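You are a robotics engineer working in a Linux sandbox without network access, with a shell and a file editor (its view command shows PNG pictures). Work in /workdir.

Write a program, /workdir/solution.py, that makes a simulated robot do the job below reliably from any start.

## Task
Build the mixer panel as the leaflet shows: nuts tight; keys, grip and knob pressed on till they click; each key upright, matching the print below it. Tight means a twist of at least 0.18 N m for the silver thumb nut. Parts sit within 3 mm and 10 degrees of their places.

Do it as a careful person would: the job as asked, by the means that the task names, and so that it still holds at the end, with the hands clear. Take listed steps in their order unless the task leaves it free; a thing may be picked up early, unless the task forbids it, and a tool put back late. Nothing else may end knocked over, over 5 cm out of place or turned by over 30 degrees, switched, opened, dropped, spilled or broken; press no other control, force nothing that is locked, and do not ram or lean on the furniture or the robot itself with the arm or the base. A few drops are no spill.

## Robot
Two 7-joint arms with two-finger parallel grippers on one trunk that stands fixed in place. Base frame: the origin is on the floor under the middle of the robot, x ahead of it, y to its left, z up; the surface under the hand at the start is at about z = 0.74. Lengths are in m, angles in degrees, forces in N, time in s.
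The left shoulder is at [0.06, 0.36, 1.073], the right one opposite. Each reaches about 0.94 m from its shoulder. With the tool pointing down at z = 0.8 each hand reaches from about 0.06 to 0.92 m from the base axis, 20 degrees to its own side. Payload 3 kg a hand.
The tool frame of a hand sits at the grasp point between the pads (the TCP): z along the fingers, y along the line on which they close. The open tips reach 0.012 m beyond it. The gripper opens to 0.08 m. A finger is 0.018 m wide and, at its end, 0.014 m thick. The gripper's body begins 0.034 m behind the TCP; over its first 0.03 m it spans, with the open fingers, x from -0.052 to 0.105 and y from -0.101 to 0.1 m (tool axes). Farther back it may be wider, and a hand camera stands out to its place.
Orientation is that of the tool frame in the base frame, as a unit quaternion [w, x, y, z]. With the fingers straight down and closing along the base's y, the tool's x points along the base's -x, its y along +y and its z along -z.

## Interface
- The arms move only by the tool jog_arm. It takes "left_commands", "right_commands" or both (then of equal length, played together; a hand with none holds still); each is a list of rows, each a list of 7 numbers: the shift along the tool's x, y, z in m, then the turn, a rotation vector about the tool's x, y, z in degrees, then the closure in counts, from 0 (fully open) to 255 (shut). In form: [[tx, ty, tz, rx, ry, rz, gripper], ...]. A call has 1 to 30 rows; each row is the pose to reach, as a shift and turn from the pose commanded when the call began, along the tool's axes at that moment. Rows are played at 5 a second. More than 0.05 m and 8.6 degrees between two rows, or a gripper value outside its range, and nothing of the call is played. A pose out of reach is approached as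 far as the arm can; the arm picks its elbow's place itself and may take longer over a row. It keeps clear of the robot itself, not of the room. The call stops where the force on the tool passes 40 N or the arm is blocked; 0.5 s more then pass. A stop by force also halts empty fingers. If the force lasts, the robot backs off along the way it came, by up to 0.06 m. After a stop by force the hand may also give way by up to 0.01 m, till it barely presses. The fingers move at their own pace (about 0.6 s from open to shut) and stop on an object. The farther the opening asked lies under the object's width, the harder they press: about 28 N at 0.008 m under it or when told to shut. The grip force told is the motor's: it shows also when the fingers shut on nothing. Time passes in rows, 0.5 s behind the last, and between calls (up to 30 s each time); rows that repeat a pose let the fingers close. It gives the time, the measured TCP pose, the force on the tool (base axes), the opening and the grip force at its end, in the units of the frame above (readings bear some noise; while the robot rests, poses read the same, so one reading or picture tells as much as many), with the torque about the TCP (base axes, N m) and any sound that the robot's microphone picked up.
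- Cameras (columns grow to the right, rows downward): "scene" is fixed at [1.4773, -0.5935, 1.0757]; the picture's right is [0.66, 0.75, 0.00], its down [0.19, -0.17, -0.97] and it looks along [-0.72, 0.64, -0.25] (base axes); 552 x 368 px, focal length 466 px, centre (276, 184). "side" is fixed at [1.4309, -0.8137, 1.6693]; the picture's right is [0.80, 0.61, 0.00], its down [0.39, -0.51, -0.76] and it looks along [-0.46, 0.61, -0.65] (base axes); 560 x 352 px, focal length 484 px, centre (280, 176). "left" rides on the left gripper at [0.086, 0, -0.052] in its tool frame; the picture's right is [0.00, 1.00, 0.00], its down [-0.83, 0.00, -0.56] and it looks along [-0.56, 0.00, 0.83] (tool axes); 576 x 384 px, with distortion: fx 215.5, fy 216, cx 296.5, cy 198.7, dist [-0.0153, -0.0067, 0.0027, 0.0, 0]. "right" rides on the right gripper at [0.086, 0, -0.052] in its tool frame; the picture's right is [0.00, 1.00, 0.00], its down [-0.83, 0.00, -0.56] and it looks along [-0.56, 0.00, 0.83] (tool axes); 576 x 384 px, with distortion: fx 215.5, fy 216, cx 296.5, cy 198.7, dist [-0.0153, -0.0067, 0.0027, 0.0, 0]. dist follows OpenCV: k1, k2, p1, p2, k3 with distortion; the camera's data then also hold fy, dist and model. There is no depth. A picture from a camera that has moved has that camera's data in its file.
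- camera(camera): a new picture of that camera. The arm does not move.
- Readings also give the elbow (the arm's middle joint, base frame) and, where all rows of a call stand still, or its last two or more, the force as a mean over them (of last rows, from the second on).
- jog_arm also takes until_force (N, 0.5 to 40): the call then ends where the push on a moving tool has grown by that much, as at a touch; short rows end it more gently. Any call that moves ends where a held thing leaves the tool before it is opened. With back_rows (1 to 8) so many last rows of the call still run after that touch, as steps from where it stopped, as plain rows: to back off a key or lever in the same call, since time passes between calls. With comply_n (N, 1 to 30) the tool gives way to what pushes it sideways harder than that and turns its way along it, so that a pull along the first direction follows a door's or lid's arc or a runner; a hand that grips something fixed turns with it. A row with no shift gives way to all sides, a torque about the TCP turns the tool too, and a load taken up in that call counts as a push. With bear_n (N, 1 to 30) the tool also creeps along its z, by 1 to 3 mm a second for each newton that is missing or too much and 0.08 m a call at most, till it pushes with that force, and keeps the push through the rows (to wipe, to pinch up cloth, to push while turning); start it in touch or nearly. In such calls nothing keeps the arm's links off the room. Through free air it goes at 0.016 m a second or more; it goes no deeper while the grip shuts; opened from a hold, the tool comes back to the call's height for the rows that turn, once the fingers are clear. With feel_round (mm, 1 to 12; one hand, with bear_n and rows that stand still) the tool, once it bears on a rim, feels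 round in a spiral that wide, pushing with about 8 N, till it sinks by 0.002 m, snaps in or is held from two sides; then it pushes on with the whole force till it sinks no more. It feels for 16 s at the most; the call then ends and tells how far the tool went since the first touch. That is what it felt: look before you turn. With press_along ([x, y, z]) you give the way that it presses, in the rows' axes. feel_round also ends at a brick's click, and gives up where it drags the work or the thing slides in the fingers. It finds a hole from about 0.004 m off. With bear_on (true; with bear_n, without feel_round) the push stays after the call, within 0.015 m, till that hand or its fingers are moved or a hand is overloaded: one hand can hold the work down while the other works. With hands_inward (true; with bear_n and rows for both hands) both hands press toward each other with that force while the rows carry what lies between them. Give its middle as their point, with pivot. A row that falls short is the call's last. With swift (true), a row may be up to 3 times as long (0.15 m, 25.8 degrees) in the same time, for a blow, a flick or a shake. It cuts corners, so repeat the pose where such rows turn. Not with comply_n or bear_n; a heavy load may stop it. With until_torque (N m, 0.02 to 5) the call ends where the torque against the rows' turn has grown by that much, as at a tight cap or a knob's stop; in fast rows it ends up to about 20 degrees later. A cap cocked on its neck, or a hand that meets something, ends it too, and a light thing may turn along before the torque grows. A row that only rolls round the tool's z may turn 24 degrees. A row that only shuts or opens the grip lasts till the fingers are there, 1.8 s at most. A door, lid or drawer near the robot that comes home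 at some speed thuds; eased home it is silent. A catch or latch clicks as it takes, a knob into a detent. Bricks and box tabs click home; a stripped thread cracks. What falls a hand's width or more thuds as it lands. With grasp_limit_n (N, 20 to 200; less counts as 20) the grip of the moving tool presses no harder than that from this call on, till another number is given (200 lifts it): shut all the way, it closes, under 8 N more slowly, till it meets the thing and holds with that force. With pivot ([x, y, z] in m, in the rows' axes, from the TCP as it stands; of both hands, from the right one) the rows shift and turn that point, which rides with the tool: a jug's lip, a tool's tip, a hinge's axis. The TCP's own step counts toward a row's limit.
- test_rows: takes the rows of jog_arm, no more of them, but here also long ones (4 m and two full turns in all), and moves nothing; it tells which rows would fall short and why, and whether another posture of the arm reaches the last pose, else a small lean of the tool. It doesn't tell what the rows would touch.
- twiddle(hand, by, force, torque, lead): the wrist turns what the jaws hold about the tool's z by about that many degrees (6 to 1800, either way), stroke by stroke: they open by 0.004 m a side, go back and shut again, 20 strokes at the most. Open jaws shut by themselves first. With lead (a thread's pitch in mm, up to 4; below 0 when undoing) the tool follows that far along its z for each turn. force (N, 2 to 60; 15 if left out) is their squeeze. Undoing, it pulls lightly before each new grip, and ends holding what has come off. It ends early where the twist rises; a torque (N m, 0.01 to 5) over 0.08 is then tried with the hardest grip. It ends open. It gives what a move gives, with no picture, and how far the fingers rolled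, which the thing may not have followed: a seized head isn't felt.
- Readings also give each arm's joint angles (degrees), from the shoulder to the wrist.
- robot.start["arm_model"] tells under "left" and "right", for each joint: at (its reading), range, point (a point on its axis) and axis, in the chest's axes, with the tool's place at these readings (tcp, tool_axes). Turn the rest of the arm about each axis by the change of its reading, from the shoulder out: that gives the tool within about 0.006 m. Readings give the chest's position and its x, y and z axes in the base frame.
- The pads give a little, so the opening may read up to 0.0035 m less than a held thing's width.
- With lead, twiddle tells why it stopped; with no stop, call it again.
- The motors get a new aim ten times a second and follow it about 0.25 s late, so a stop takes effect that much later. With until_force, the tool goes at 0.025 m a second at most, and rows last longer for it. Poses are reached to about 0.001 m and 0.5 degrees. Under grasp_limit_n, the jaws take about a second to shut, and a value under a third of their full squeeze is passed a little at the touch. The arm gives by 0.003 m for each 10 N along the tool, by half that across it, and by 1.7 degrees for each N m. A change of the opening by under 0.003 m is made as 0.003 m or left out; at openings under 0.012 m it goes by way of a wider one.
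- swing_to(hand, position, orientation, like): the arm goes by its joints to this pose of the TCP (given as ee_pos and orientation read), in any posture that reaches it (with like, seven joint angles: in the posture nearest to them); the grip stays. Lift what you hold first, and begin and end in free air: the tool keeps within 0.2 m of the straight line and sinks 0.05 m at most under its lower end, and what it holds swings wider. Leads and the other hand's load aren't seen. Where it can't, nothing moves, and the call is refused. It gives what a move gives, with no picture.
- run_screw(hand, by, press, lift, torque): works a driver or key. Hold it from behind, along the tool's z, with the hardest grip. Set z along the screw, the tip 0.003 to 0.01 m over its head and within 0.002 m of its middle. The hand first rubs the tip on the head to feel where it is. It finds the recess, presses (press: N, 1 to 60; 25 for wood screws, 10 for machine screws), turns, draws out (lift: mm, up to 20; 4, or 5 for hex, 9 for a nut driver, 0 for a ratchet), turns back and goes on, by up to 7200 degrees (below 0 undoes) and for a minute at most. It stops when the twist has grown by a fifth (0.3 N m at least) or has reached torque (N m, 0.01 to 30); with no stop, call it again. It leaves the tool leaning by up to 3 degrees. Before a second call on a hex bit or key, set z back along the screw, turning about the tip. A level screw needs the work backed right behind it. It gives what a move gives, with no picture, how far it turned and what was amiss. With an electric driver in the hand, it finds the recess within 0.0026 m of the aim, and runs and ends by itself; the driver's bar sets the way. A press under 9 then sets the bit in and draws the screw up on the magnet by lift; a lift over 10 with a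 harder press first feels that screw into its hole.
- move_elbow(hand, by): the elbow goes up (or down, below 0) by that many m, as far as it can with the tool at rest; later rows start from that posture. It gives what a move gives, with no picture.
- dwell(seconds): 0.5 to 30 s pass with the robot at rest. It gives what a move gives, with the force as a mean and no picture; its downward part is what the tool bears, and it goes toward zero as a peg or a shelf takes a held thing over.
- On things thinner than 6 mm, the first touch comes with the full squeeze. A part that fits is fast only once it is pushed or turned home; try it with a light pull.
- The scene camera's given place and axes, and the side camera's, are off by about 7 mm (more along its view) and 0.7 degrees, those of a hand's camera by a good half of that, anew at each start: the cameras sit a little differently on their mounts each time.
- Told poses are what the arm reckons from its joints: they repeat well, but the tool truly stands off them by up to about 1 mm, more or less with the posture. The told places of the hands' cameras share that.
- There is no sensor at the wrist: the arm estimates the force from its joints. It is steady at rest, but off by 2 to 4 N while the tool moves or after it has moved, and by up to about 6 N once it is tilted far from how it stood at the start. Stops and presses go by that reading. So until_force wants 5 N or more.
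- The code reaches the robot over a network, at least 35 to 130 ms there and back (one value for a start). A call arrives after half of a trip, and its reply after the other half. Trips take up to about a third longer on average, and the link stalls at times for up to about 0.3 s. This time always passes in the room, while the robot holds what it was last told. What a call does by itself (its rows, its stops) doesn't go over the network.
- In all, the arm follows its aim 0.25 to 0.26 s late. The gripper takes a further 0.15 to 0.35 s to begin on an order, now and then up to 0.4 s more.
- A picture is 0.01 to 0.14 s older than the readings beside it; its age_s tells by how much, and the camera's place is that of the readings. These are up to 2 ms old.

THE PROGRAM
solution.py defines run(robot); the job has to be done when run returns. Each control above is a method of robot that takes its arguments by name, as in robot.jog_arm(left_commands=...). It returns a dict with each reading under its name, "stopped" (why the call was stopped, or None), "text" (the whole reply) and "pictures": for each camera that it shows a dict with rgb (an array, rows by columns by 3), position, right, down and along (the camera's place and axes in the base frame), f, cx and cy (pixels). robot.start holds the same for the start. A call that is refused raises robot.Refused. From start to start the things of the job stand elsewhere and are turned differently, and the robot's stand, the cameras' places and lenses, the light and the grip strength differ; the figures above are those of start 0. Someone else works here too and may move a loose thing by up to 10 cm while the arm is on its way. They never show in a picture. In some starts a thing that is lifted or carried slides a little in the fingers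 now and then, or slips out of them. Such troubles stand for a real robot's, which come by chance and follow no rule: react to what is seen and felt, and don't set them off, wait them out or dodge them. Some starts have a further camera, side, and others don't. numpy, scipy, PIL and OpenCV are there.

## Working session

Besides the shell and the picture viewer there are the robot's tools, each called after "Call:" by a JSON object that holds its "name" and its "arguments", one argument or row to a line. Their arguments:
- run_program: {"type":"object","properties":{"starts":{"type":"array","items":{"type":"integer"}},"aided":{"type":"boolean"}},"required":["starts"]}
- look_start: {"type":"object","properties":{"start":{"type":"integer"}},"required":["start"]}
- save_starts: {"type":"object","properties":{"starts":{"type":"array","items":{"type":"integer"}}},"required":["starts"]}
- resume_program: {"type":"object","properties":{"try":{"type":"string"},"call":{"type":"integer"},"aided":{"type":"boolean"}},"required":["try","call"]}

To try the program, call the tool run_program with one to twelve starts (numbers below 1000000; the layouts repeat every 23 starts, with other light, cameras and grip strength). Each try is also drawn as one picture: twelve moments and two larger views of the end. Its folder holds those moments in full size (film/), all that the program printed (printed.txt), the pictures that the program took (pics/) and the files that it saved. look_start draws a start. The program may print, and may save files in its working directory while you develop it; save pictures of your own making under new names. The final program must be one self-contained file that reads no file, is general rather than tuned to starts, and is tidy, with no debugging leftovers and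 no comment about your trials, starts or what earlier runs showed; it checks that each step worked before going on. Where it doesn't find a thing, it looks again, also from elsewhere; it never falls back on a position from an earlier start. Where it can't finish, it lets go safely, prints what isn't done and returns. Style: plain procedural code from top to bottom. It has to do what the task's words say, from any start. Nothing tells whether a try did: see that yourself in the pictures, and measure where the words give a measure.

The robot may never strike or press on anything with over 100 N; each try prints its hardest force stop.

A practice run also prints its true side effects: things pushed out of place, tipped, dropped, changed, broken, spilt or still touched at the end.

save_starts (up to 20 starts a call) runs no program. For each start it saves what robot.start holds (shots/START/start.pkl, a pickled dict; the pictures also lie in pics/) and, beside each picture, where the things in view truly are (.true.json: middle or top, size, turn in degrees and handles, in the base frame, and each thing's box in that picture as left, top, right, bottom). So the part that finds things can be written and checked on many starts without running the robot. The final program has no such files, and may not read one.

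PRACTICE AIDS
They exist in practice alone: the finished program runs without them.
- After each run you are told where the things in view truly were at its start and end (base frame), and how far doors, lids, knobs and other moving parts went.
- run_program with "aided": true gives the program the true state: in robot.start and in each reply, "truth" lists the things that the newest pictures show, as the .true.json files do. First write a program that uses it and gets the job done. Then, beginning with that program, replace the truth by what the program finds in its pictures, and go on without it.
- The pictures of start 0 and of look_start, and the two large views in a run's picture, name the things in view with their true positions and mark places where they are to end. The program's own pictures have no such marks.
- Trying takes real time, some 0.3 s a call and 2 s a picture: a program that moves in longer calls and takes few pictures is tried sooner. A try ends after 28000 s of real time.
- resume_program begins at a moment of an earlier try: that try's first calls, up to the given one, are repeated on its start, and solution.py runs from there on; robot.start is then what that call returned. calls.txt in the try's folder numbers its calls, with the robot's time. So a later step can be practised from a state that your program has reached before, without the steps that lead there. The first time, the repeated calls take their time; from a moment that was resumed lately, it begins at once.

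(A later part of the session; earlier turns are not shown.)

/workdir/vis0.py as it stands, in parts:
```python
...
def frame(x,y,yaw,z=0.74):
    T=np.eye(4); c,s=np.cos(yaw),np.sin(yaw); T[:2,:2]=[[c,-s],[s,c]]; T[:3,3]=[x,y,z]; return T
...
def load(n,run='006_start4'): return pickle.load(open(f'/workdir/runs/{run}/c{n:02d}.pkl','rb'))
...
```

Call:
{"name": "run_program", "arguments": {
  "starts": [12],
  "aided": true
}}

```text
start 12: the program ran to its end; ended at 35 s after 25 calls; force stops 0; side effects: none; picture: runs/007_start12/film.png
truly, at the start (base frame, m): panel chassis middle [0.843, 0.074, 0.76], turned 79.0 degrees; circuit board middle [0.956, -0.282, 0.763], turned -100.0 degrees; face plate middle [0.917, 0.419, 0.752], turned -101.0 degrees; silver thumb nut middle [0.68, 0.353, 0.748], turned -3.0 degrees; silver thumb nut middle [0.666, 0.104, 0.748], turned 114.0 degrees; silver thumb nut middle [0.622, 0.169, 0.748], turned -25.0 degrees; silver thumb nut middle [0.687, 0.165, 0.748], turned -98.0 degrees; red key cap middle [0.756, -0.146, 0.748], turned 106.0 degrees; red key cap middle [0.785, -0.285, 0.748], turned 9.0 degrees; red key cap middle [0.59, -0.174, 0.748], turned -10.0 degrees; red key cap middle [0.693, -0.301, 0.748], turned -150.0 degrees; green key cap middle [0.762, -0.364, 0.748], turned -20.0 degrees; green key cap middle [0.677, -0.065, 0.748], turned -71.0 degrees; green key cap middle [0.692, -0.404, 0.748], turned -84.0 degrees; green key cap middle [0.61, 0.043, 0.748], turned -165.0 degrees; white key cap middle [0.671, -0.257, 0.748], turned -71.0 degrees
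truly, at the end (base frame, m): panel chassis middle [0.816, 0.087, 0.76], turned 88.0 degrees; circuit board middle [0.911, -0.296, 0.763], turned -117.0 degrees; face plate middle [0.905, 0.421, 0.752], turned -103.0 degrees; silver thumb nut middle [0.68, 0.353, 0.748], turned -3.0 degrees; silver thumb nut middle [0.666, 0.104, 0.748], turned 114.0 degrees; silver thumb nut middle [0.622, 0.169, 0.748], turned -25.0 degrees; silver thumb nut middle [0.687, 0.165, 0.748], turned -98.0 degrees; red key cap middle [0.756, -0.146, 0.748], turned 106.0 degrees; red key cap middle [0.785, -0.285, 0.748], turned 9.0 degrees; red key cap middle [0.59, -0.174, 0.748], turned -10.0 degrees; red key cap middle [0.693, -0.301, 0.748], turned -150.0 degrees; green key cap middle [0.762, -0.364, 0.748], turned -20.0 degrees; green key cap middle [0.677, -0.065, 0.748], turned -71.0 degrees; green key cap middle [0.692, -0.404, 0.748], turned -84.0 degrees; green key cap middle [0.61, 0.043, 0.748], turned -165.0 degrees; white key cap middle [0.671, -0.257, 0.748], turned -71.0 degrees
98, 0.7768] [0.2, -0.5, 6.4]
move right [ 0.8445 -0.2598  0.7768] err [-0.2 -0.4 -2. ] 0.4 None [] 8.6 [8.4, 59.2, -1.4, 78.5, -4.8, 20.9, 12.2]
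[0.8443, -0.2602, 0.7748] [0.2, -1.2, 6.2]
move right [ 0.8443 -0.2602  0.8948] err [-0.7 -0.1 -1. ] 0.53 None [] 9.9 [7.9, 45.6, -0.6, 83.9, -4.3, 29.0, 11.2]
[([0.911, -0.296, 0.763], -117.0, 0)]
move right [ 0.6  -0.5   1.05] err [ 1.3 -0.6  0.2] 0.66 None [] 12.7 [-11.1, 2.9, -3.5, 118.2, 0.2, 58.5, -15.1]
move left [0.835 0.43  0.9  ] err [-0.1  0.8  0.7] 0.18 None [] 14.9 [-6.1, 45.0, 0.9, 81.2, 1.5, 39.0, -6.8]
[([0.917, 0.419, 0.752], -101.0, 0)]
move left [0.865 0.43  0.77 ] err [ 0.2 -0.3  0.7] 0.13 None [] 16.6 [-5.6, 65.4, 0.8, 64.3, 1.4, 35.3, -6.5]
move left [0.865 0.43  0.745] err [ 0.7 -0.1 11.8] 0.35 stopped in row 8 (left hand): the force on the tool changed by as much as was asked; the commanded pose now lies on the row's line, as far along as the tool got [] 18.8 [-5.4, 67.4, 0.5, 62.7, 1.4, 34.9, -5.9]
[0.8657, 0.4299, 0.7568] [-0.1, 0.1, -1.2]
move left [0.8657 0.4299 0.755 ] err [0.4 0.1 1.8] 0.13 None [] 19.7 [-5.6, 67.5, 0.7, 62.6, 1.3, 34.9, -6.4]
[0.8661, 0.43, 0.7568] [-0.4, -0.1, 1.2]
move left [0.7961 0.45   0.7568] err [-1.2 -0.2 -2.7] 0.32 None [] 22.4 [-2.2, 54.7, -5.1, 88.6, 4.0, 21.8, 7.0]
[0.7949, 0.4498, 0.7541] [0.0, 0.4, -1.1]
move left [0.7949 0.4498 0.8741] err [0.2 0.  0.1] 0.07 None [] 23.7 [-1.2, 40.9, -6.3, 93.2, 3.1, 31.3, 7.2]
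[([0.905, 0.421, 0.752], -103.0, 0)]
move left [0.79 0.1  0.9 ] err [ 0.5  0.1 -0.5] 0.32 None [] 26.3 [23.1, 45.0, -3.6, 81.1, -4.1, 40.4, 23.7]
[([0.843, 0.074, 0.76], 79.0, 0)]
move left [0.82  0.1   0.775] err [ 0.6 -0.7  1.1] 0.13 None [] 28.1 [21.7, 64.0, -3.3, 65.8, -3.6, 36.1, 23.2]
move left [0.82 0.1  0.75] err [ 0.3 -0.7 14. ] 0.17 stopped in row 8 (left hand): the force on the tool changed by as much as was asked; the commanded pose now lies on the row's line, as far along as the tool got [] 30.2 [21.8, 65.6, -3.5, 64.9, -3.8, 35.4, 23.6]
[0.8203, 0.0993, 0.764] [-0.8, -1.3, -0.9]
move left [0.8203 0.0993 0.761 ] err [0.  0.1 3. ] 0.42 None [] 31.1 [21.9, 65.5, -3.6, 65.1, -3.8, 35.1, 23.7]
[0.8203, 0.0994, 0.764] [-0.1, -1.1, 2.9]
move left [0.7703 0.1494 0.764 ] err [ 2.2 -0.7  0.2] 0.89 None [] 33.5 [24.9, 54.6, -9.1, 86.5, -2.1, 26.7, 36.4]
[0.7725, 0.1487, 0.7642] [8.8, -2.3, 3.4]
move left [0.7725 0.1487 0.8842] err [-2.2  1.6 -3.8] 0.74 None [] 35.0 [26.2, 41.5, -10.3, 90.7, -2.5, 36.3, 36.5]
[([0.816, 0.087, 0.76], 88.0, 0)]
```

```bash
cd /workdir; mkdir -p src
cat > src/a_head.py <<'E'
"""Builds the mixer panel: board, face plate, thumb nuts, keys, knob and fader grip.

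Lengths are in m and angles in degrees. A pose is a 4 x 4 matrix in the base frame. The frame of a part
has its origin under the part's middle, x along its length and y toward its back.
"""
import itertools

import cv2
import numpy as np
from scipy import ndimage
from scipy.optimize import least_squares, linear_sum_assignment
from scipy.spatial.transform import Rotation

TABLE = 0.74
HANDS = ("left", "right")

robot_state = {}    # the link, the latest readings, and per hand: its aim, its jaws and its camera's correction
world = {}          # what has been seen: the table, the fixtures, the large parts and the small parts


class Trouble(Exception):
    """A step did not go as it should."""


# ---------------------------------------------------------------- poses

def pose_of(position, rotation=np.eye(3)):
    pose = np.eye(4)
    pose[:3, :3], pose[:3, 3] = rotation, position
    return pose


def turn(axis, degrees):
    c, s = np.cos(np.radians(degrees)), np.sin(np.radians(degrees))
    return np.array({"x": [[1, 0, 0], [0, c, -s], [0, s, c]], "y": [[c, 0, s], [0, 1, 0], [-s, 0, c]],
                     "z": [[c, -s, 0], [s, c, 0], [0, 0, 1]]}[axis], float)


def flat_pose(x, y, yaw, z=TABLE):
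    return pose_of([x, y, z], turn("z", yaw))


def tool_pose(position, yaw, pitch=0.0):
    """Fingers down, the camera looking ahead along yaw. A positive pitch lifts the camera's side."""
    return pose_of(position, turn("z", yaw) @ np.diag([-1.0, 1.0, -1.0]) @ turn("y", pitch))


def apply(pose, points):
    return np.asarray(points, float) @ pose[:3, :3].T + pose[:3, 3]


def inverse(pose):
    return pose_of(-pose[:3, :3].T @ pose[:3, 3], pose[:3, :3].T)


def shifted(pose, shift):
    return pose_of(pose[:3, 3] + shift, pose[:3, :3])


def raised(pose, height):
    return shifted(pose, [0, 0, height])


def nudged(pose, step):
    """The pose after a shift and a turn (a rotation vector, in radians) in its own axes."""
    return pose @ pose_of(step[:3], cv2.Rodrigues(np.array(step[3:6], float))[0])


def wrap(degrees, period=360.0):
    return (degrees + period / 2) % period - period / 2


def yaw_of(pose):
    return float(np.degrees(np.arctan2(-pose[0, 1], pose[1, 1])))


def tilt_of(pose):
    return float(np.degrees(np.arccos(min(1.0, abs(pose[2, 2])))))


def gap(first, second):
    """Distance and angle between two poses."""
    cosine = (np.trace(first[:3, :3].T @ second[:3, :3]) - 1) / 2
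    return float(np.linalg.norm(first[:3, 3] - second[:3, 3])), float(np.degrees(np.arccos(np.clip(cosine, -1, 1))))


def unit(vector):
    return vector / (np.linalg.norm(vector, axis=-1, keepdims=True) + 1e-12)


def heading(degrees):
    return np.array([np.cos(np.radians(degrees)), np.sin(np.radians(degrees)), 0.0])


E
cat > src/survey_test.py <<'E'
import pickle
def tcp(r,h):
    w,x,y,z=r[h+'_orientation']; return pose_of(r[h+'_ee_pos'],Rotation.from_quat([x,y,z,w]).as_matrix())
def both(robot,r,goals):
    rows={}; n=1
    D={h:inverse(tcp(r,h))@goals[h] for h in HANDS}
    for h in HANDS:
        d,a=gap(np.eye(4),D[h]); n=max(n,int(d/0.045)+1,int(a/8)+1)
    for h in HANDS:
        rv=np.degrees(Rotation.from_matrix(D[h][:3,:3]).as_rotvec())
        rows[h+'_commands']=[[float(v) for v in (*(D[h][:3,3]*k/n),*(rv*k/n),0)] for k in range(1,n+1)]
    return robot.jog_arm(**rows)
def run(robot):
    r=robot.start; out=[]
    far=[t for t in r['truth'] if t['name']=='circuit board'][0]['centre'][1]>0
    r=both(robot,r,{h:pose_of([*r[h+'_ee_pos'][:2],1.12],tcp(r,h)[:3,:3]) for h in HANDS})
    V=[(0.52,0.33,1.12,0,25),(0.68,0.25,1.12,0,15)]
    V+=[(0.5,0.45,0.93,0,20),(0.55,0.17,0.93,0,20),(0.68,0.2,0.92,0,10),(0.7,0.45,0.92,0,10)] if far else [(0.68,0.45,0.93,0,20),(0.68,0.17,0.93,0,15),(0.76,0.17,0.88,0,0),(0.8,0.45,0.88,0,0)]
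    for x,y,z,yaw,p in V:
        r=both(robot,r,{h:tool_pose([x,y*s,z],yaw*s,p) for h,s in zip(HANDS,(1,-1))})
        for h in HANDS: out.append((h,{k:v for k,v in r.items() if k not in('pictures','truth','text')},robot.camera(camera=h)['pictures'][h]))
    pickle.dump(out,open('survey.pkl','wb'))
E
cat src/a_head.py src/survey_test.py > solution.py
```

```text
(no output)
```

Call:
{"name": "run_program", "arguments": {
  "starts": [1,2,3,5,8,12,14,16,20,23],
  "aided": true
}}

```text
start 1: the program ran to its end; ended at 15 s after 19 calls; force stops 0; side effects: none; picture: runs/008_start1/film.png
truly, at the start (base frame, m): panel chassis middle [0.767, 0.188, 0.76], turned 97.0 degrees; circuit board middle [0.804, -0.147, 0.763], turned 175.0 degrees; face plate middle [0.641, 0.55, 0.752], turned 97.0 degrees; silver thumb nut middle [0.488, 0.391, 0.748], turned -130.0 degrees; silver thumb nut middle [0.589, 0.123, 0.748], turned -40.0 degrees; silver thumb nut middle [0.639, 0.171, 0.748], turned 92.0 degrees; silver thumb nut middle [0.51, 0.469, 0.748], turned -81.0 degrees; red key cap middle [0.851, -0.021, 0.748], turned -96.0 degrees; red key cap middle [0.529, -0.3, 0.748], turned -154.0 degrees; red key cap middle [0.589, 0.332, 0.748], turned 11.0 degrees; red key cap middle [0.637, 0.249, 0.748], turned 158.0 degrees; green key cap middle [0.553, 0.047, 0.748], turned -117.0 degrees; green key cap middle [0.547, 0.187, 0.748], turned -53.0 degrees; green key cap middle [0.358, -0.046, 0.748], turned -170.0 degrees; green key cap middle [0.599, -0.135, 0.748], turned -172.0 degrees; white key cap middle [0.377, -0.082, 0.748], turned -6.0 degrees
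truly, at the end (base frame, m): panel chassis middle [0.767, 0.188, 0.76], turned 97.0 degrees; circuit board middle [0.804, -0.147, 0.763], turned 175.0 degrees; face plate middle [0.641, 0.55, 0.752], turned 97.0 degrees; silver thumb nut middle [0.488, 0.391, 0.748], turned -130.0 degrees; silver thumb nut middle [0.589, 0.123, 0.748], turned -40.0 degrees; silver thumb nut middle [0.639, 0.171, 0.748], turned 92.0 degrees; silver thumb nut middle [0.51, 0.469, 0.748], turned -81.0 degrees; red key cap middle [0.851, -0.021, 0.748], turned -96.0 degrees; red key cap middle [0.529, -0.3, 0.748], turned -154.0 degrees; red key cap middle [0.589, 0.332, 0.748], turned 11.0 degrees; red key cap middle [0.637, 0.249, 0.748], turned 158.0 degrees; green key cap middle [0.553, 0.047, 0.748], turned -117.0 degrees; green key cap middle [0.547, 0.187, 0.748], turned -53.0 degrees; green key cap middle [0.358, -0.046, 0.748], turned -170.0 degrees; green key cap middle [0.599, -0.135, 0.748], turned -172.0 degrees; white key cap middle [0.377, -0.082, 0.748], turned -6.0 degrees

start 2: the program ran to its end; ended at 13 s after 19 calls; force stops 0; side effects: none; picture: runs/008_start2/film.png
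truly, at the start (base frame, m): panel chassis middle [0.857, 0.009, 0.76], turned -176.0 degrees; circuit board middle [0.901, -0.305, 0.763], turned 82.0 degrees; face plate middle [0.908, 0.339, 0.752], turned -157.0 degrees; silver thumb nut middle [0.583, 0.085, 0.748], turned 30.0 degrees; silver thumb nut middle [0.665, 0.247, 0.748], turned 12.0 degrees; silver thumb nut middle [0.637, 0.327, 0.748], turned 20.0 degrees; silver thumb nut middle [0.529, 0.312, 0.748], turned 127.0 degrees; red key cap middle [0.722, -0.189, 0.748], turned 74.0 degrees; red key cap middle [0.61, -0.373, 0.748], turned -79.0 degrees; red key cap middle [0.652, -0.286, 0.748], turned 162.0 degrees; red key cap middle [0.795, -0.128, 0.748], turned -69.0 degrees; green key cap middle [0.58, -0.188, 0.748], turned 120.0 degrees; green key cap middle [0.626, -0.472, 0.748], turned -62.0 degrees; green key cap middle [0.72, -0.118, 0.748], turned 89.0 degrees; green key cap middle [0.655, -0.358, 0.748], turned 149.0 degrees; white key cap middle [0.603, -0.042, 0.748], turned 39.0 degrees
truly, at the end (base frame, m): panel chassis middle [0.857, 0.009, 0.76], turned -176.0 degrees; circuit board middle [0.901, -0.305, 0.763], turned 82.0 degrees; face plate middle [0.908, 0.339, 0.752], turned -157.0 degrees; silver thumb nut middle [0.583, 0.085, 0.748], turned 30.0 degrees; silver thumb nut middle [0.665, 0.247, 0.748], turned 12.0 degrees; silver thumb nut middle [0.637, 0.327, 0.748], turned 20.0 degrees; silver thumb nut middle [0.529, 0.312, 0.748], turned 127.0 degrees; red key cap middle [0.722, -0.189, 0.748], turned 74.0 degrees; red key cap middle [0.61, -0.373, 0.748], turned -79.0 degrees; red key cap middle [0.652, -0.286, 0.748], turned 162.0 degrees; red key cap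 middle [0.795, -0.128, 0.748], turned -69.0 degrees; green key cap middle [0.58, -0.188, 0.748], turned 120.0 degrees; green key cap middle [0.626, -0.472, 0.748], turned -62.0 degrees; green key cap middle [0.72, -0.118, 0.748], turned 89.0 degrees; green key cap middle [0.655, -0.358, 0.748], turned 149.0 degrees; white key cap middle [0.603, -0.042, 0.748], turned 39.0 degrees

start 3: the program ran to its end; ended at 17 s after 19 calls; force stops 0; side effects: none; picture: runs/008_start3/film.png
truly, at the start (base frame, m): panel chassis middle [0.823, -0.1, 0.76], turned -171.0 degrees; circuit board middle [0.916, -0.409, 0.763], turned -164.0 degrees; face plate middle [0.731, 0.305, 0.752], turned 114.0 degrees; silver thumb nut middle [0.586, 0.004, 0.748], turned -63.0 degrees; silver thumb nut middle [0.818, 0.045, 0.748], turned 127.0 degrees; silver thumb nut middle [0.69, 0.086, 0.748], turned 137.0 degrees; silver thumb nut middle [0.638, -0.009, 0.748], turned 99.0 degrees; red key cap middle [0.593, -0.232, 0.748], turned 16.0 degrees; red key cap middle [0.552, -0.335, 0.748], turned 52.0 degrees; red key cap middle [0.626, -0.187, 0.748], turned -49.0 degrees; red key cap middle [0.722, -0.466, 0.748], turned 2.0 degrees; green key cap middle [0.578, -0.084, 0.748], turned -19.0 degrees; green key cap middle [0.603, -0.276, 0.748], turned -30.0 degrees; green key cap middle [0.646, -0.316, 0.748], turned 9.0 degrees; green key cap middle [0.638, -0.123, 0.748], turned -134.0 degrees; white key cap middle [0.598, -0.454, 0.748], turned 89.0 degrees
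truly, at the end (base frame, m): panel chassis middle [0.823, -0.1, 0.76], turned -171.0 degrees; circuit board middle [0.916, -0.409, 0.763], turned -164.0 degrees; face plate middle [0.731, 0.305, 0.752], turned 114.0 degrees; silver thumb nut middle [0.586, 0.004, 0.748], turned -63.0 degrees; silver thumb nut middle [0.818, 0.045, 0.748], turned 127.0 degrees; silver thumb nut middle [0.69, 0.086, 0.748], turned 137.0 degrees; silver thumb nut middle [0.638, -0.009, 0.748], turned 99.0 degrees; red key cap middle [0.593, -0.232, 0.748], turned 16.0 degrees; red key cap middle [0.552, -0.335, 0.748], turned 52.0 degrees; red key cap middle [0.626, -0.187, 0.748], turned -49.0 degrees; red key cap middle [0.722, -0.466, 0.748], turned 2.0 degrees; green key cap middle [0.578, -0.084, 0.748], turned -19.0 degrees; green key cap middle [0.603, -0.276, 0.748], turned -30.0 degrees; green key cap middle [0.646, -0.316, 0.748], turned 9.0 degrees; green key cap middle [0.638, -0.123, 0.748], turned -134.0 degrees; white key cap middle [0.598, -0.454, 0.748], turned 89.0 degrees

start 5: the program ran to its end; ended at 14 s after 19 calls; force stops 0; side effects: none; picture: runs/008_start5/film.png
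truly, at the start (base frame, m): panel chassis middle [0.907, 0.075, 0.76], turned 17.0 degrees; circuit board middle [0.933, -0.268, 0.763], turned 124.0 degrees; face plate middle [0.899, 0.412, 0.752], turned 107.0 degrees; silver thumb nut middle [0.693, 0.19, 0.748], turned -174.0 degrees; silver thumb nut middle [0.683, 0.136, 0.748], turned -152.0 degrees; silver thumb nut middle [0.694, -0.072, 0.748], turned 77.0 degrees; silver thumb nut middle [0.633, 0.372, 0.748], turned 36.0 degrees; red key cap middle [0.59, -0.304, 0.748], turned 134.0 degrees; red key cap middle [0.727, -0.428, 0.748], turned 7.0 degrees; red key cap middle [0.596, 0.063, 0.748], turned 136.0 degrees; red key cap middle [0.683, -0.167, 0.748], turned 178.0 degrees; green key cap middle [0.754, -0.08, 0.748], turned 122.0 degrees; green key cap middle [0.591, 0.14, 0.748], turned 166.0 degrees; green key cap middle [0.614, -0.202, 0.748], turned 137.0 degrees; green key cap middle [0.684, -0.346, 0.748], turned -61.0 degrees; white key cap middle [0.733, -0.122, 0.748], turned -143.0 degrees
truly, at the end (base frame, m): panel chassis middle [0.907, 0.075, 0.76], turned 17.0 degrees; circuit board middle [0.933, -0.268, 0.763], turned 124.0 degrees; face plate middle [0.899, 0.412, 0.752], turned 107.0 degrees; silver thumb nut middle [0.693, 0.19, 0.748], turned -174.0 degrees; silver thumb nut middle [0.683, 0.136, 0.748], turned -152.0 degrees; silver thumb nut middle [0.694, -0.072, 0.748], turned 77.0 degrees; silver thumb nut middle [0.633, 0.372, 0.748], turned 36.0 degrees; red key cap middle [0.59, -0.304, 0.748], turned 134.0 degrees; red key cap middle [0.727, -0.428, 0.748], turned 7.0 degrees; red key cap middle [0.596, 0.063, 0.748], turned 136.0 degrees; red key cap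 middle [0.683, -0.167, 0.748], turned 178.0 degrees; green key cap middle [0.754, -0.08, 0.748], turned 122.0 degrees; green key cap middle [0.591, 0.14, 0.748], turned 166.0 degrees; green key cap middle [0.614, -0.202, 0.748], turned 137.0 degrees; green key cap middle [0.684, -0.346, 0.748], turned -61.0 degrees; white key cap middle [0.733, -0.122, 0.748], turned -143.0 degrees

start 8: the program ran to its end; ended at 13 s after 19 calls; force stops 0; side effects: none; picture: runs/008_start8/film.png
truly, at the start (base frame, m): panel chassis middle [0.414, -0.137, 0.76], turned -28.0 degrees; circuit board middle [0.462, 0.127, 0.763], turned 179.0 degrees; face plate middle [0.484, -0.471, 0.752], turned -172.0 degrees; silver thumb nut middle [0.766, -0.367, 0.748], turned 67.0 degrees; silver thumb nut middle [0.749, -0.237, 0.748], turned 129.0 degrees; silver thumb nut middle [0.715, -0.158, 0.748], turned 143.0 degrees; silver thumb nut middle [0.714, -0.464, 0.748], turned 33.0 degrees; red key cap middle [0.784, 0.197, 0.748], turned 35.0 degrees; red key cap middle [0.692, 0.123, 0.748], turned -24.0 degrees; red key cap middle [0.751, 0.305, 0.748], turned -114.0 degrees; red key cap middle [0.695, -0.062, 0.748], turned -134.0 degrees; green key cap middle [0.792, 0.06, 0.748], turned 87.0 degrees; green key cap middle [0.694, 0.078, 0.748], turned 179.0 degrees; green key cap middle [0.65, 0.04, 0.748], turned -126.0 degrees; green key cap middle [0.638, 0.086, 0.748], turned 156.0 degrees; white key cap middle [0.77, -0.055, 0.748], turned 37.0 degrees
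truly, at the end (base frame, m): panel chassis middle [0.414, -0.137, 0.76], turned -28.0 degrees; circuit board middle [0.462, 0.127, 0.763], turned 179.0 degrees; face plate middle [0.484, -0.471, 0.752], turned -172.0 degrees; silver thumb nut middle [0.766, -0.367, 0.748], turned 67.0 degrees; silver thumb nut middle [0.749, -0.237, 0.748], turned 129.0 degrees; silver thumb nut middle [0.715, -0.158, 0.748], turned 143.0 degrees; silver thumb nut middle [0.714, -0.464, 0.748], turned 33.0 degrees; red key cap middle [0.784, 0.197, 0.748], turned 35.0 degrees; red key cap middle [0.692, 0.123, 0.748], turned -24.0 degrees; red key cap middle [0.751, 0.305, 0.748], turned -114.0 degrees; red key cap middle [0.695, -0.062, 0.748], turned -134.0 degrees; green key cap middle [0.792, 0.06, 0.748], turned 87.0 degrees; green key cap middle [0.694, 0.078, 0.748], turned 179.0 degrees; green key cap middle [0.65, 0.04, 0.748], turned -126.0 degrees; green key cap middle [0.638, 0.086, 0.748], turned 156.0 degrees; white key cap middle [0.77, -0.055, 0.748], turned 37.0 degrees

start 12: the program ran to its end; ended at 14 s after 19 calls; force stops 0; side effects: none; picture: runs/008_start12/film.png
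truly, at the start (base frame, m): panel chassis middle [0.843, 0.074, 0.76], turned 79.0 degrees; circuit board middle [0.956, -0.282, 0.763], turned -100.0 degrees; face plate middle [0.917, 0.419, 0.752], turned -101.0 degrees; silver thumb nut middle [0.68, 0.353, 0.748], turned -3.0 degrees; silver thumb nut middle [0.666, 0.104, 0.748], turned 114.0 degrees; silver thumb nut middle [0.622, 0.169, 0.748], turned -25.0 degrees; silver thumb nut middle [0.687, 0.165, 0.748], turned -98.0 degrees; red key cap middle [0.756, -0.146, 0.748], turned 106.0 degrees; red key cap middle [0.785, -0.285, 0.748], turned 9.0 degrees; red key cap middle [0.59, -0.174, 0.748], turned -10.0 degrees; red key cap middle [0.693, -0.301, 0.748], turned -150.0 degrees; green key cap middle [0.762, -0.364, 0.748], turned -20.0 degrees; green key cap middle [0.677, -0.065, 0.748], turned -71.0 degrees; green key cap middle [0.692, -0.404, 0.748], turned -84.0 degrees; green key cap middle [0.61, 0.043, 0.748], turned -165.0 degrees; white key cap middle [0.671, -0.257, 0.748], turned -71.0 degrees
truly, at the end (base frame, m): panel chassis middle [0.843, 0.074, 0.76], turned 79.0 degrees; circuit board middle [0.956, -0.282, 0.763], turned -100.0 degrees; face plate middle [0.917, 0.419, 0.752], turned -101.0 degrees; silver thumb nut middle [0.68, 0.353, 0.748], turned -3.0 degrees; silver thumb nut middle [0.666, 0.104, 0.748], turned 114.0 degrees; silver thumb nut middle [0.622, 0.169, 0.748], turned -25.0 degrees; silver thumb nut middle [0.687, 0.165, 0.748], turned -98.0 degrees; red key cap middle [0.756, -0.146, 0.748], turned 106.0 degrees; red key cap middle [0.785, -0.285, 0.748], turned 9.0 degrees; red key cap middle [0.59, -0.174, 0.748], turned -10.0 degrees; red key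 cap middle [0.693, -0.301, 0.748], turned -150.0 degrees; green key cap middle [0.762, -0.364, 0.748], turned -20.0 degrees; green key cap middle [0.677, -0.065, 0.748], turned -71.0 degrees; green key cap middle [0.692, -0.404, 0.748], turned -84.0 degrees; green key cap middle [0.61, 0.043, 0.748], turned -165.0 degrees; white key cap middle [0.671, -0.257, 0.748], turned -71.0 degrees

start 14: the program ran to its end; ended at 14 s after 19 calls; force stops 0; side effects: none; picture: runs/008_start14/film.png
truly, at the start (base frame, m): panel chassis middle [0.549, -0.137, 0.76], turned 162.0 degrees; circuit board middle [0.53, 0.07, 0.763], turned 2.0 degrees; face plate middle [0.568, -0.629, 0.752], turned -140.0 degrees; silver thumb nut middle [0.734, -0.316, 0.748], turned 63.0 degrees; silver thumb nut middle [0.466, -0.339, 0.748], turned -156.0 degrees; silver thumb nut middle [0.812, -0.225, 0.748], turned -11.0 degrees; silver thumb nut middle [0.615, -0.33, 0.748], turned -83.0 degrees; red key cap middle [0.764, 0.33, 0.748], turned -148.0 degrees; red key cap middle [0.638, 0.342, 0.748], turned 7.0 degrees; red key cap middle [0.771, 0.011, 0.748], turned -139.0 degrees; red key cap middle [0.797, -0.063, 0.748], turned -125.0 degrees; green key cap middle [0.702, 0.054, 0.748], turned -11.0 degrees; green key cap middle [0.74, 0.179, 0.748], turned -3.0 degrees; green key cap middle [0.737, 0.218, 0.748], turned -88.0 degrees; green key cap middle [0.513, 0.192, 0.748], turned -134.0 degrees; white key cap middle [0.855, 0.106, 0.748], turned 7.0 degrees
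truly, at the end (base frame, m): panel chassis middle [0.549, -0.137, 0.76], turned 162.0 degrees; circuit board middle [0.53, 0.07, 0.763], turned 2.0 degrees; face plate middle [0.568, -0.629, 0.752], turned -140.0 degrees; silver thumb nut middle [0.734, -0.316, 0.748], turned 63.0 degrees; silver thumb nut middle [0.466, -0.339, 0.748], turned -156.0 degrees; silver thumb nut middle [0.812, -0.225, 0.748], turned -11.0 degrees; silver thumb nut middle [0.615, -0.33, 0.748], turned -83.0 degrees; red key cap middle [0.764, 0.33, 0.748], turned -148.0 degrees; red key cap middle [0.638, 0.342, 0.748], turned 7.0 degrees; red key cap middle [0.771, 0.011, 0.748], turned -139.0 degrees; red key cap middle [0.797, -0.063, 0.748], turned -125.0 degrees; green key cap middle [0.702, 0.054, 0.748], turned -11.0 degrees; green key cap middle [0.74, 0.179, 0.748], turned -3.0 degrees; green key cap middle [0.737, 0.218, 0.748], turned -88.0 degrees; green key cap middle [0.513, 0.192, 0.748], turned -134.0 degrees; white key cap middle [0.855, 0.106, 0.748], turned 7.0 degrees

start 16: the program ran to its end; ended at 15 s after 19 calls; force stops 0; side effects: none; picture: runs/008_start16/film.png
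truly, at the start (base frame, m): panel chassis middle [0.889, 0.093, 0.76], turned -130.0 degrees; circuit board middle [0.953, -0.334, 0.763], turned -94.0 degrees; face plate middle [0.912, 0.467, 0.752], turned 106.0 degrees; silver thumb nut middle [0.641, 0.089, 0.748], turned 78.0 degrees; silver thumb nut middle [0.655, 0.343, 0.748], turned 93.0 degrees; silver thumb nut middle [0.662, 0.208, 0.748], turned 78.0 degrees; silver thumb nut middle [0.588, 0.414, 0.748], turned 98.0 degrees; red key cap middle [0.692, 0.08, 0.748], turned -144.0 degrees; red key cap middle [0.651, 0.043, 0.748], turned 57.0 degrees; red key cap middle [0.737, -0.153, 0.748], turned 107.0 degrees; red key cap middle [0.702, -0.2, 0.748], turned 84.0 degrees; green key cap middle [0.623, -0.189, 0.748], turned 125.0 degrees; green key cap middle [0.73, -0.362, 0.748], turned 85.0 degrees; green key cap middle [0.701, -0.254, 0.748], turned 121.0 degrees; green key cap middle [0.779, -0.306, 0.748], turned -176.0 degrees; white key cap middle [0.587, -0.291, 0.748], turned 104.0 degrees
truly, at the end (base frame, m): panel chassis middle [0.889, 0.093, 0.76], turned -130.0 degrees; circuit board middle [0.953, -0.334, 0.763], turned -94.0 degrees; face plate middle [0.912, 0.467, 0.752], turned 106.0 degrees; silver thumb nut middle [0.641, 0.089, 0.748], turned 78.0 degrees; silver thumb nut middle [0.655, 0.343, 0.748], turned 93.0 degrees; silver thumb nut middle [0.662, 0.208, 0.748], turned 78.0 degrees; silver thumb nut middle [0.588, 0.414, 0.748], turned 98.0 degrees; red key cap middle [0.692, 0.08, 0.748], turned -144.0 degrees; red key cap middle [0.651, 0.043, 0.748], turned 57.0 degrees; red key cap middle [0.737, -0.153, 0.748], turned 107.0 degrees; red key cap middle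 [0.702, -0.2, 0.748], turned 84.0 degrees; green key cap middle [0.623, -0.189, 0.748], turned 125.0 degrees; green key cap middle [0.73, -0.362, 0.748], turned 85.0 degrees; green key cap middle [0.701, -0.254, 0.748], turned 121.0 degrees; green key cap middle [0.779, -0.306, 0.748], turned -176.0 degrees; white key cap middle [0.587, -0.291, 0.748], turned 104.0 degrees

start 20: the program ran to its end; ended at 14 s after 19 calls; force stops 0; side effects: none; picture: runs/008_start20/film.png
truly, at the start (base frame, m): panel chassis middle [0.874, 0.154, 0.76], turned -152.0 degrees; circuit board middle [0.862, -0.166, 0.763], turned -93.0 degrees; face plate middle [0.862, 0.516, 0.752], turned -114.0 degrees; silver thumb nut middle [0.591, 0.595, 0.748], turned -115.0 degrees; silver thumb nut middle [0.666, 0.305, 0.748], turned 99.0 degrees; silver thumb nut middle [0.662, 0.251, 0.748], turned 50.0 degrees; silver thumb nut middle [0.637, 0.126, 0.748], turned -125.0 degrees; red key cap middle [0.701, -0.198, 0.748], turned 140.0 degrees; red key cap middle [0.589, -0.088, 0.748], turned -160.0 degrees; red key cap middle [0.562, 0.026, 0.748], turned -41.0 degrees; red key cap middle [0.68, 0.076, 0.748], turned -47.0 degrees; green key cap middle [0.638, -0.204, 0.748], turned 118.0 degrees; green key cap middle [0.467, -0.12, 0.748], turned 127.0 degrees; green key cap middle [0.629, -0.253, 0.748], turned 50.0 degrees; green key cap middle [0.567, 0.085, 0.748], turned 147.0 degrees; white key cap middle [0.704, -0.103, 0.748], turned 103.0 degrees
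truly, at the end (base frame, m): panel chassis middle [0.874, 0.154, 0.76], turned -152.0 degrees; circuit board middle [0.862, -0.166, 0.763], turned -93.0 degrees; face plate middle [0.862, 0.516, 0.752], turned -114.0 degrees; silver thumb nut middle [0.591, 0.595, 0.748], turned -115.0 degrees; silver thumb nut middle [0.666, 0.305, 0.748], turned 99.0 degrees; silver thumb nut middle [0.662, 0.251, 0.748], turned 50.0 degrees; silver thumb nut middle [0.637, 0.126, 0.748], turned -125.0 degrees; red key cap middle [0.701, -0.198, 0.748], turned 140.0 degrees; red key cap middle [0.589, -0.088, 0.748], turned -160.0 degrees; red key cap middle [0.562, 0.026, 0.748], turned -41.0 degrees; red key cap middle [0.68, 0.076, 0.748], turned -47.0 degrees; green key cap middle [0.638, -0.204, 0.748], turned 118.0 degrees; green key cap middle [0.467, -0.12, 0.748], turned 127.0 degrees; green key cap middle [0.629, -0.253, 0.748], turned 50.0 degrees; green key cap middle [0.567, 0.085, 0.748], turned 147.0 degrees; white key cap middle [0.704, -0.103, 0.748], turned 103.0 degrees

start 23: the program ran to its end; ended at 13 s after 19 calls; force stops 0; side effects: none; picture: runs/008_start23/film.png
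truly, at the start (base frame, m): panel chassis middle [0.771, 0.117, 0.76], turned 91.0 degrees; circuit board middle [0.87, -0.233, 0.763], turned 46.0 degrees; face plate middle [0.888, 0.472, 0.752], turned 136.0 degrees; silver thumb nut middle [0.542, 0.353, 0.748], turned -43.0 degrees; silver thumb nut middle [0.571, 0.087, 0.748], turned 155.0 degrees; silver thumb nut middle [0.65, 0.301, 0.748], turned -2.0 degrees; silver thumb nut middle [0.533, 0.487, 0.748], turned 114.0 degrees; red key cap middle [0.632, -0.089, 0.748], turned 114.0 degrees; red key cap middle [0.565, -0.214, 0.748], turned 177.0 degrees; red key cap middle [0.589, 0.031, 0.748], turned 153.0 degrees; red key cap middle [0.634, 0.081, 0.748], turned 138.0 degrees; green key cap middle [0.635, -0.041, 0.748], turned -115.0 degrees; green key cap middle [0.569, 0.203, 0.748], turned -141.0 degrees; green key cap middle [0.604, -0.357, 0.748], turned 45.0 degrees; green key cap middle [0.612, -0.185, 0.748], turned 154.0 degrees; white key cap middle [0.632, -0.141, 0.748], turned -104.0 degrees
truly, at the end (base frame, m): panel chassis middle [0.771, 0.117, 0.76], turned 91.0 degrees; circuit board middle [0.87, -0.233, 0.763], turned 46.0 degrees; face plate middle [0.888, 0.472, 0.752], turned 136.0 degrees; silver thumb nut middle [0.542, 0.353, 0.748], turned -43.0 degrees; silver thumb nut middle [0.571, 0.087, 0.748], turned 155.0 degrees; silver thumb nut middle [0.65, 0.301, 0.748], turned -2.0 degrees; silver thumb nut middle [0.533, 0.487, 0.748], turned 114.0 degrees; red key cap middle [0.632, -0.089, 0.748], turned 114.0 degrees; red key cap middle [0.565, -0.214, 0.748], turned 177.0 degrees; red key cap middle [0.589, 0.031, 0.748], turned 153.0 degrees; red key cap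 middle [0.634, 0.081, 0.748], turned 138.0 degrees; green key cap middle [0.635, -0.041, 0.748], turned -115.0 degrees; green key cap middle [0.569, 0.203, 0.748], turned -141.0 degrees; green key cap middle [0.604, -0.357, 0.748], turned 45.0 degrees; green key cap middle [0.612, -0.185, 0.748], turned 154.0 degrees; white key cap middle [0.632, -0.141, 0.748], turned -104.0 degrees
```

```bash
cd /workdir; ls runs; ls -la --time-style=full-iso runs/*/survey.pkl | cut -c30-
```

```text
003_start2
004_start4
005_start4
006_start4
007_start12
008_start1
008_start12
008_start14
008_start16
008_start2
008_start20
008_start23
008_start3
008_start5
008_start8
293 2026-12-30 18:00:54.025877566 +0000 runs/008_start1/survey.pkl
293 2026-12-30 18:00:55.941877636 +0000 runs/008_start12/survey.pkl
293 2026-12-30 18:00:36.125876912 +0000 runs/008_start14/survey.pkl
293 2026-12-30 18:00:37.062066391 +0000 runs/008_start16/survey.pkl
293 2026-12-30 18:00:55.837877632 +0000 runs/008_start2/survey.pkl
293 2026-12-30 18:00:36.706349052 +0000 runs/008_start20/survey.pkl
293 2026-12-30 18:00:55.833017412 +0000 runs/008_start23/survey.pkl
293 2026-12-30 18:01:17.037878407 +0000 runs/008_start3/survey.pkl
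293 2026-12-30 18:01:12.157878229 +0000 runs/008_start5/survey.pkl
293 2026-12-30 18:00:35.745876898 +0000 runs/008_start8/survey.pkl
```

```bash
cd /workdir
python3 - <<'E'
from vis0 import *
B=(0.1,1.3,-0.9,0.9,0.004); L=[]
S=lambda i:pickle.load(open(f'runs/008_start{i}/survey.pkl','rb'))
raw=[S(i)[k][2]['rgb'] for i,k in((1,0),(1,1),(1,2),(3,0),(3,1),(3,3),(14,0),(14,1),(14,3),(16,4),(16,6),(16,9))]
cv2.imwrite('v/a.png',np.vstack([np.hstack(raw[i:i+3]) for i in(0,3,6,9)])[...,::-1])
E
```

```text
(no output)
```

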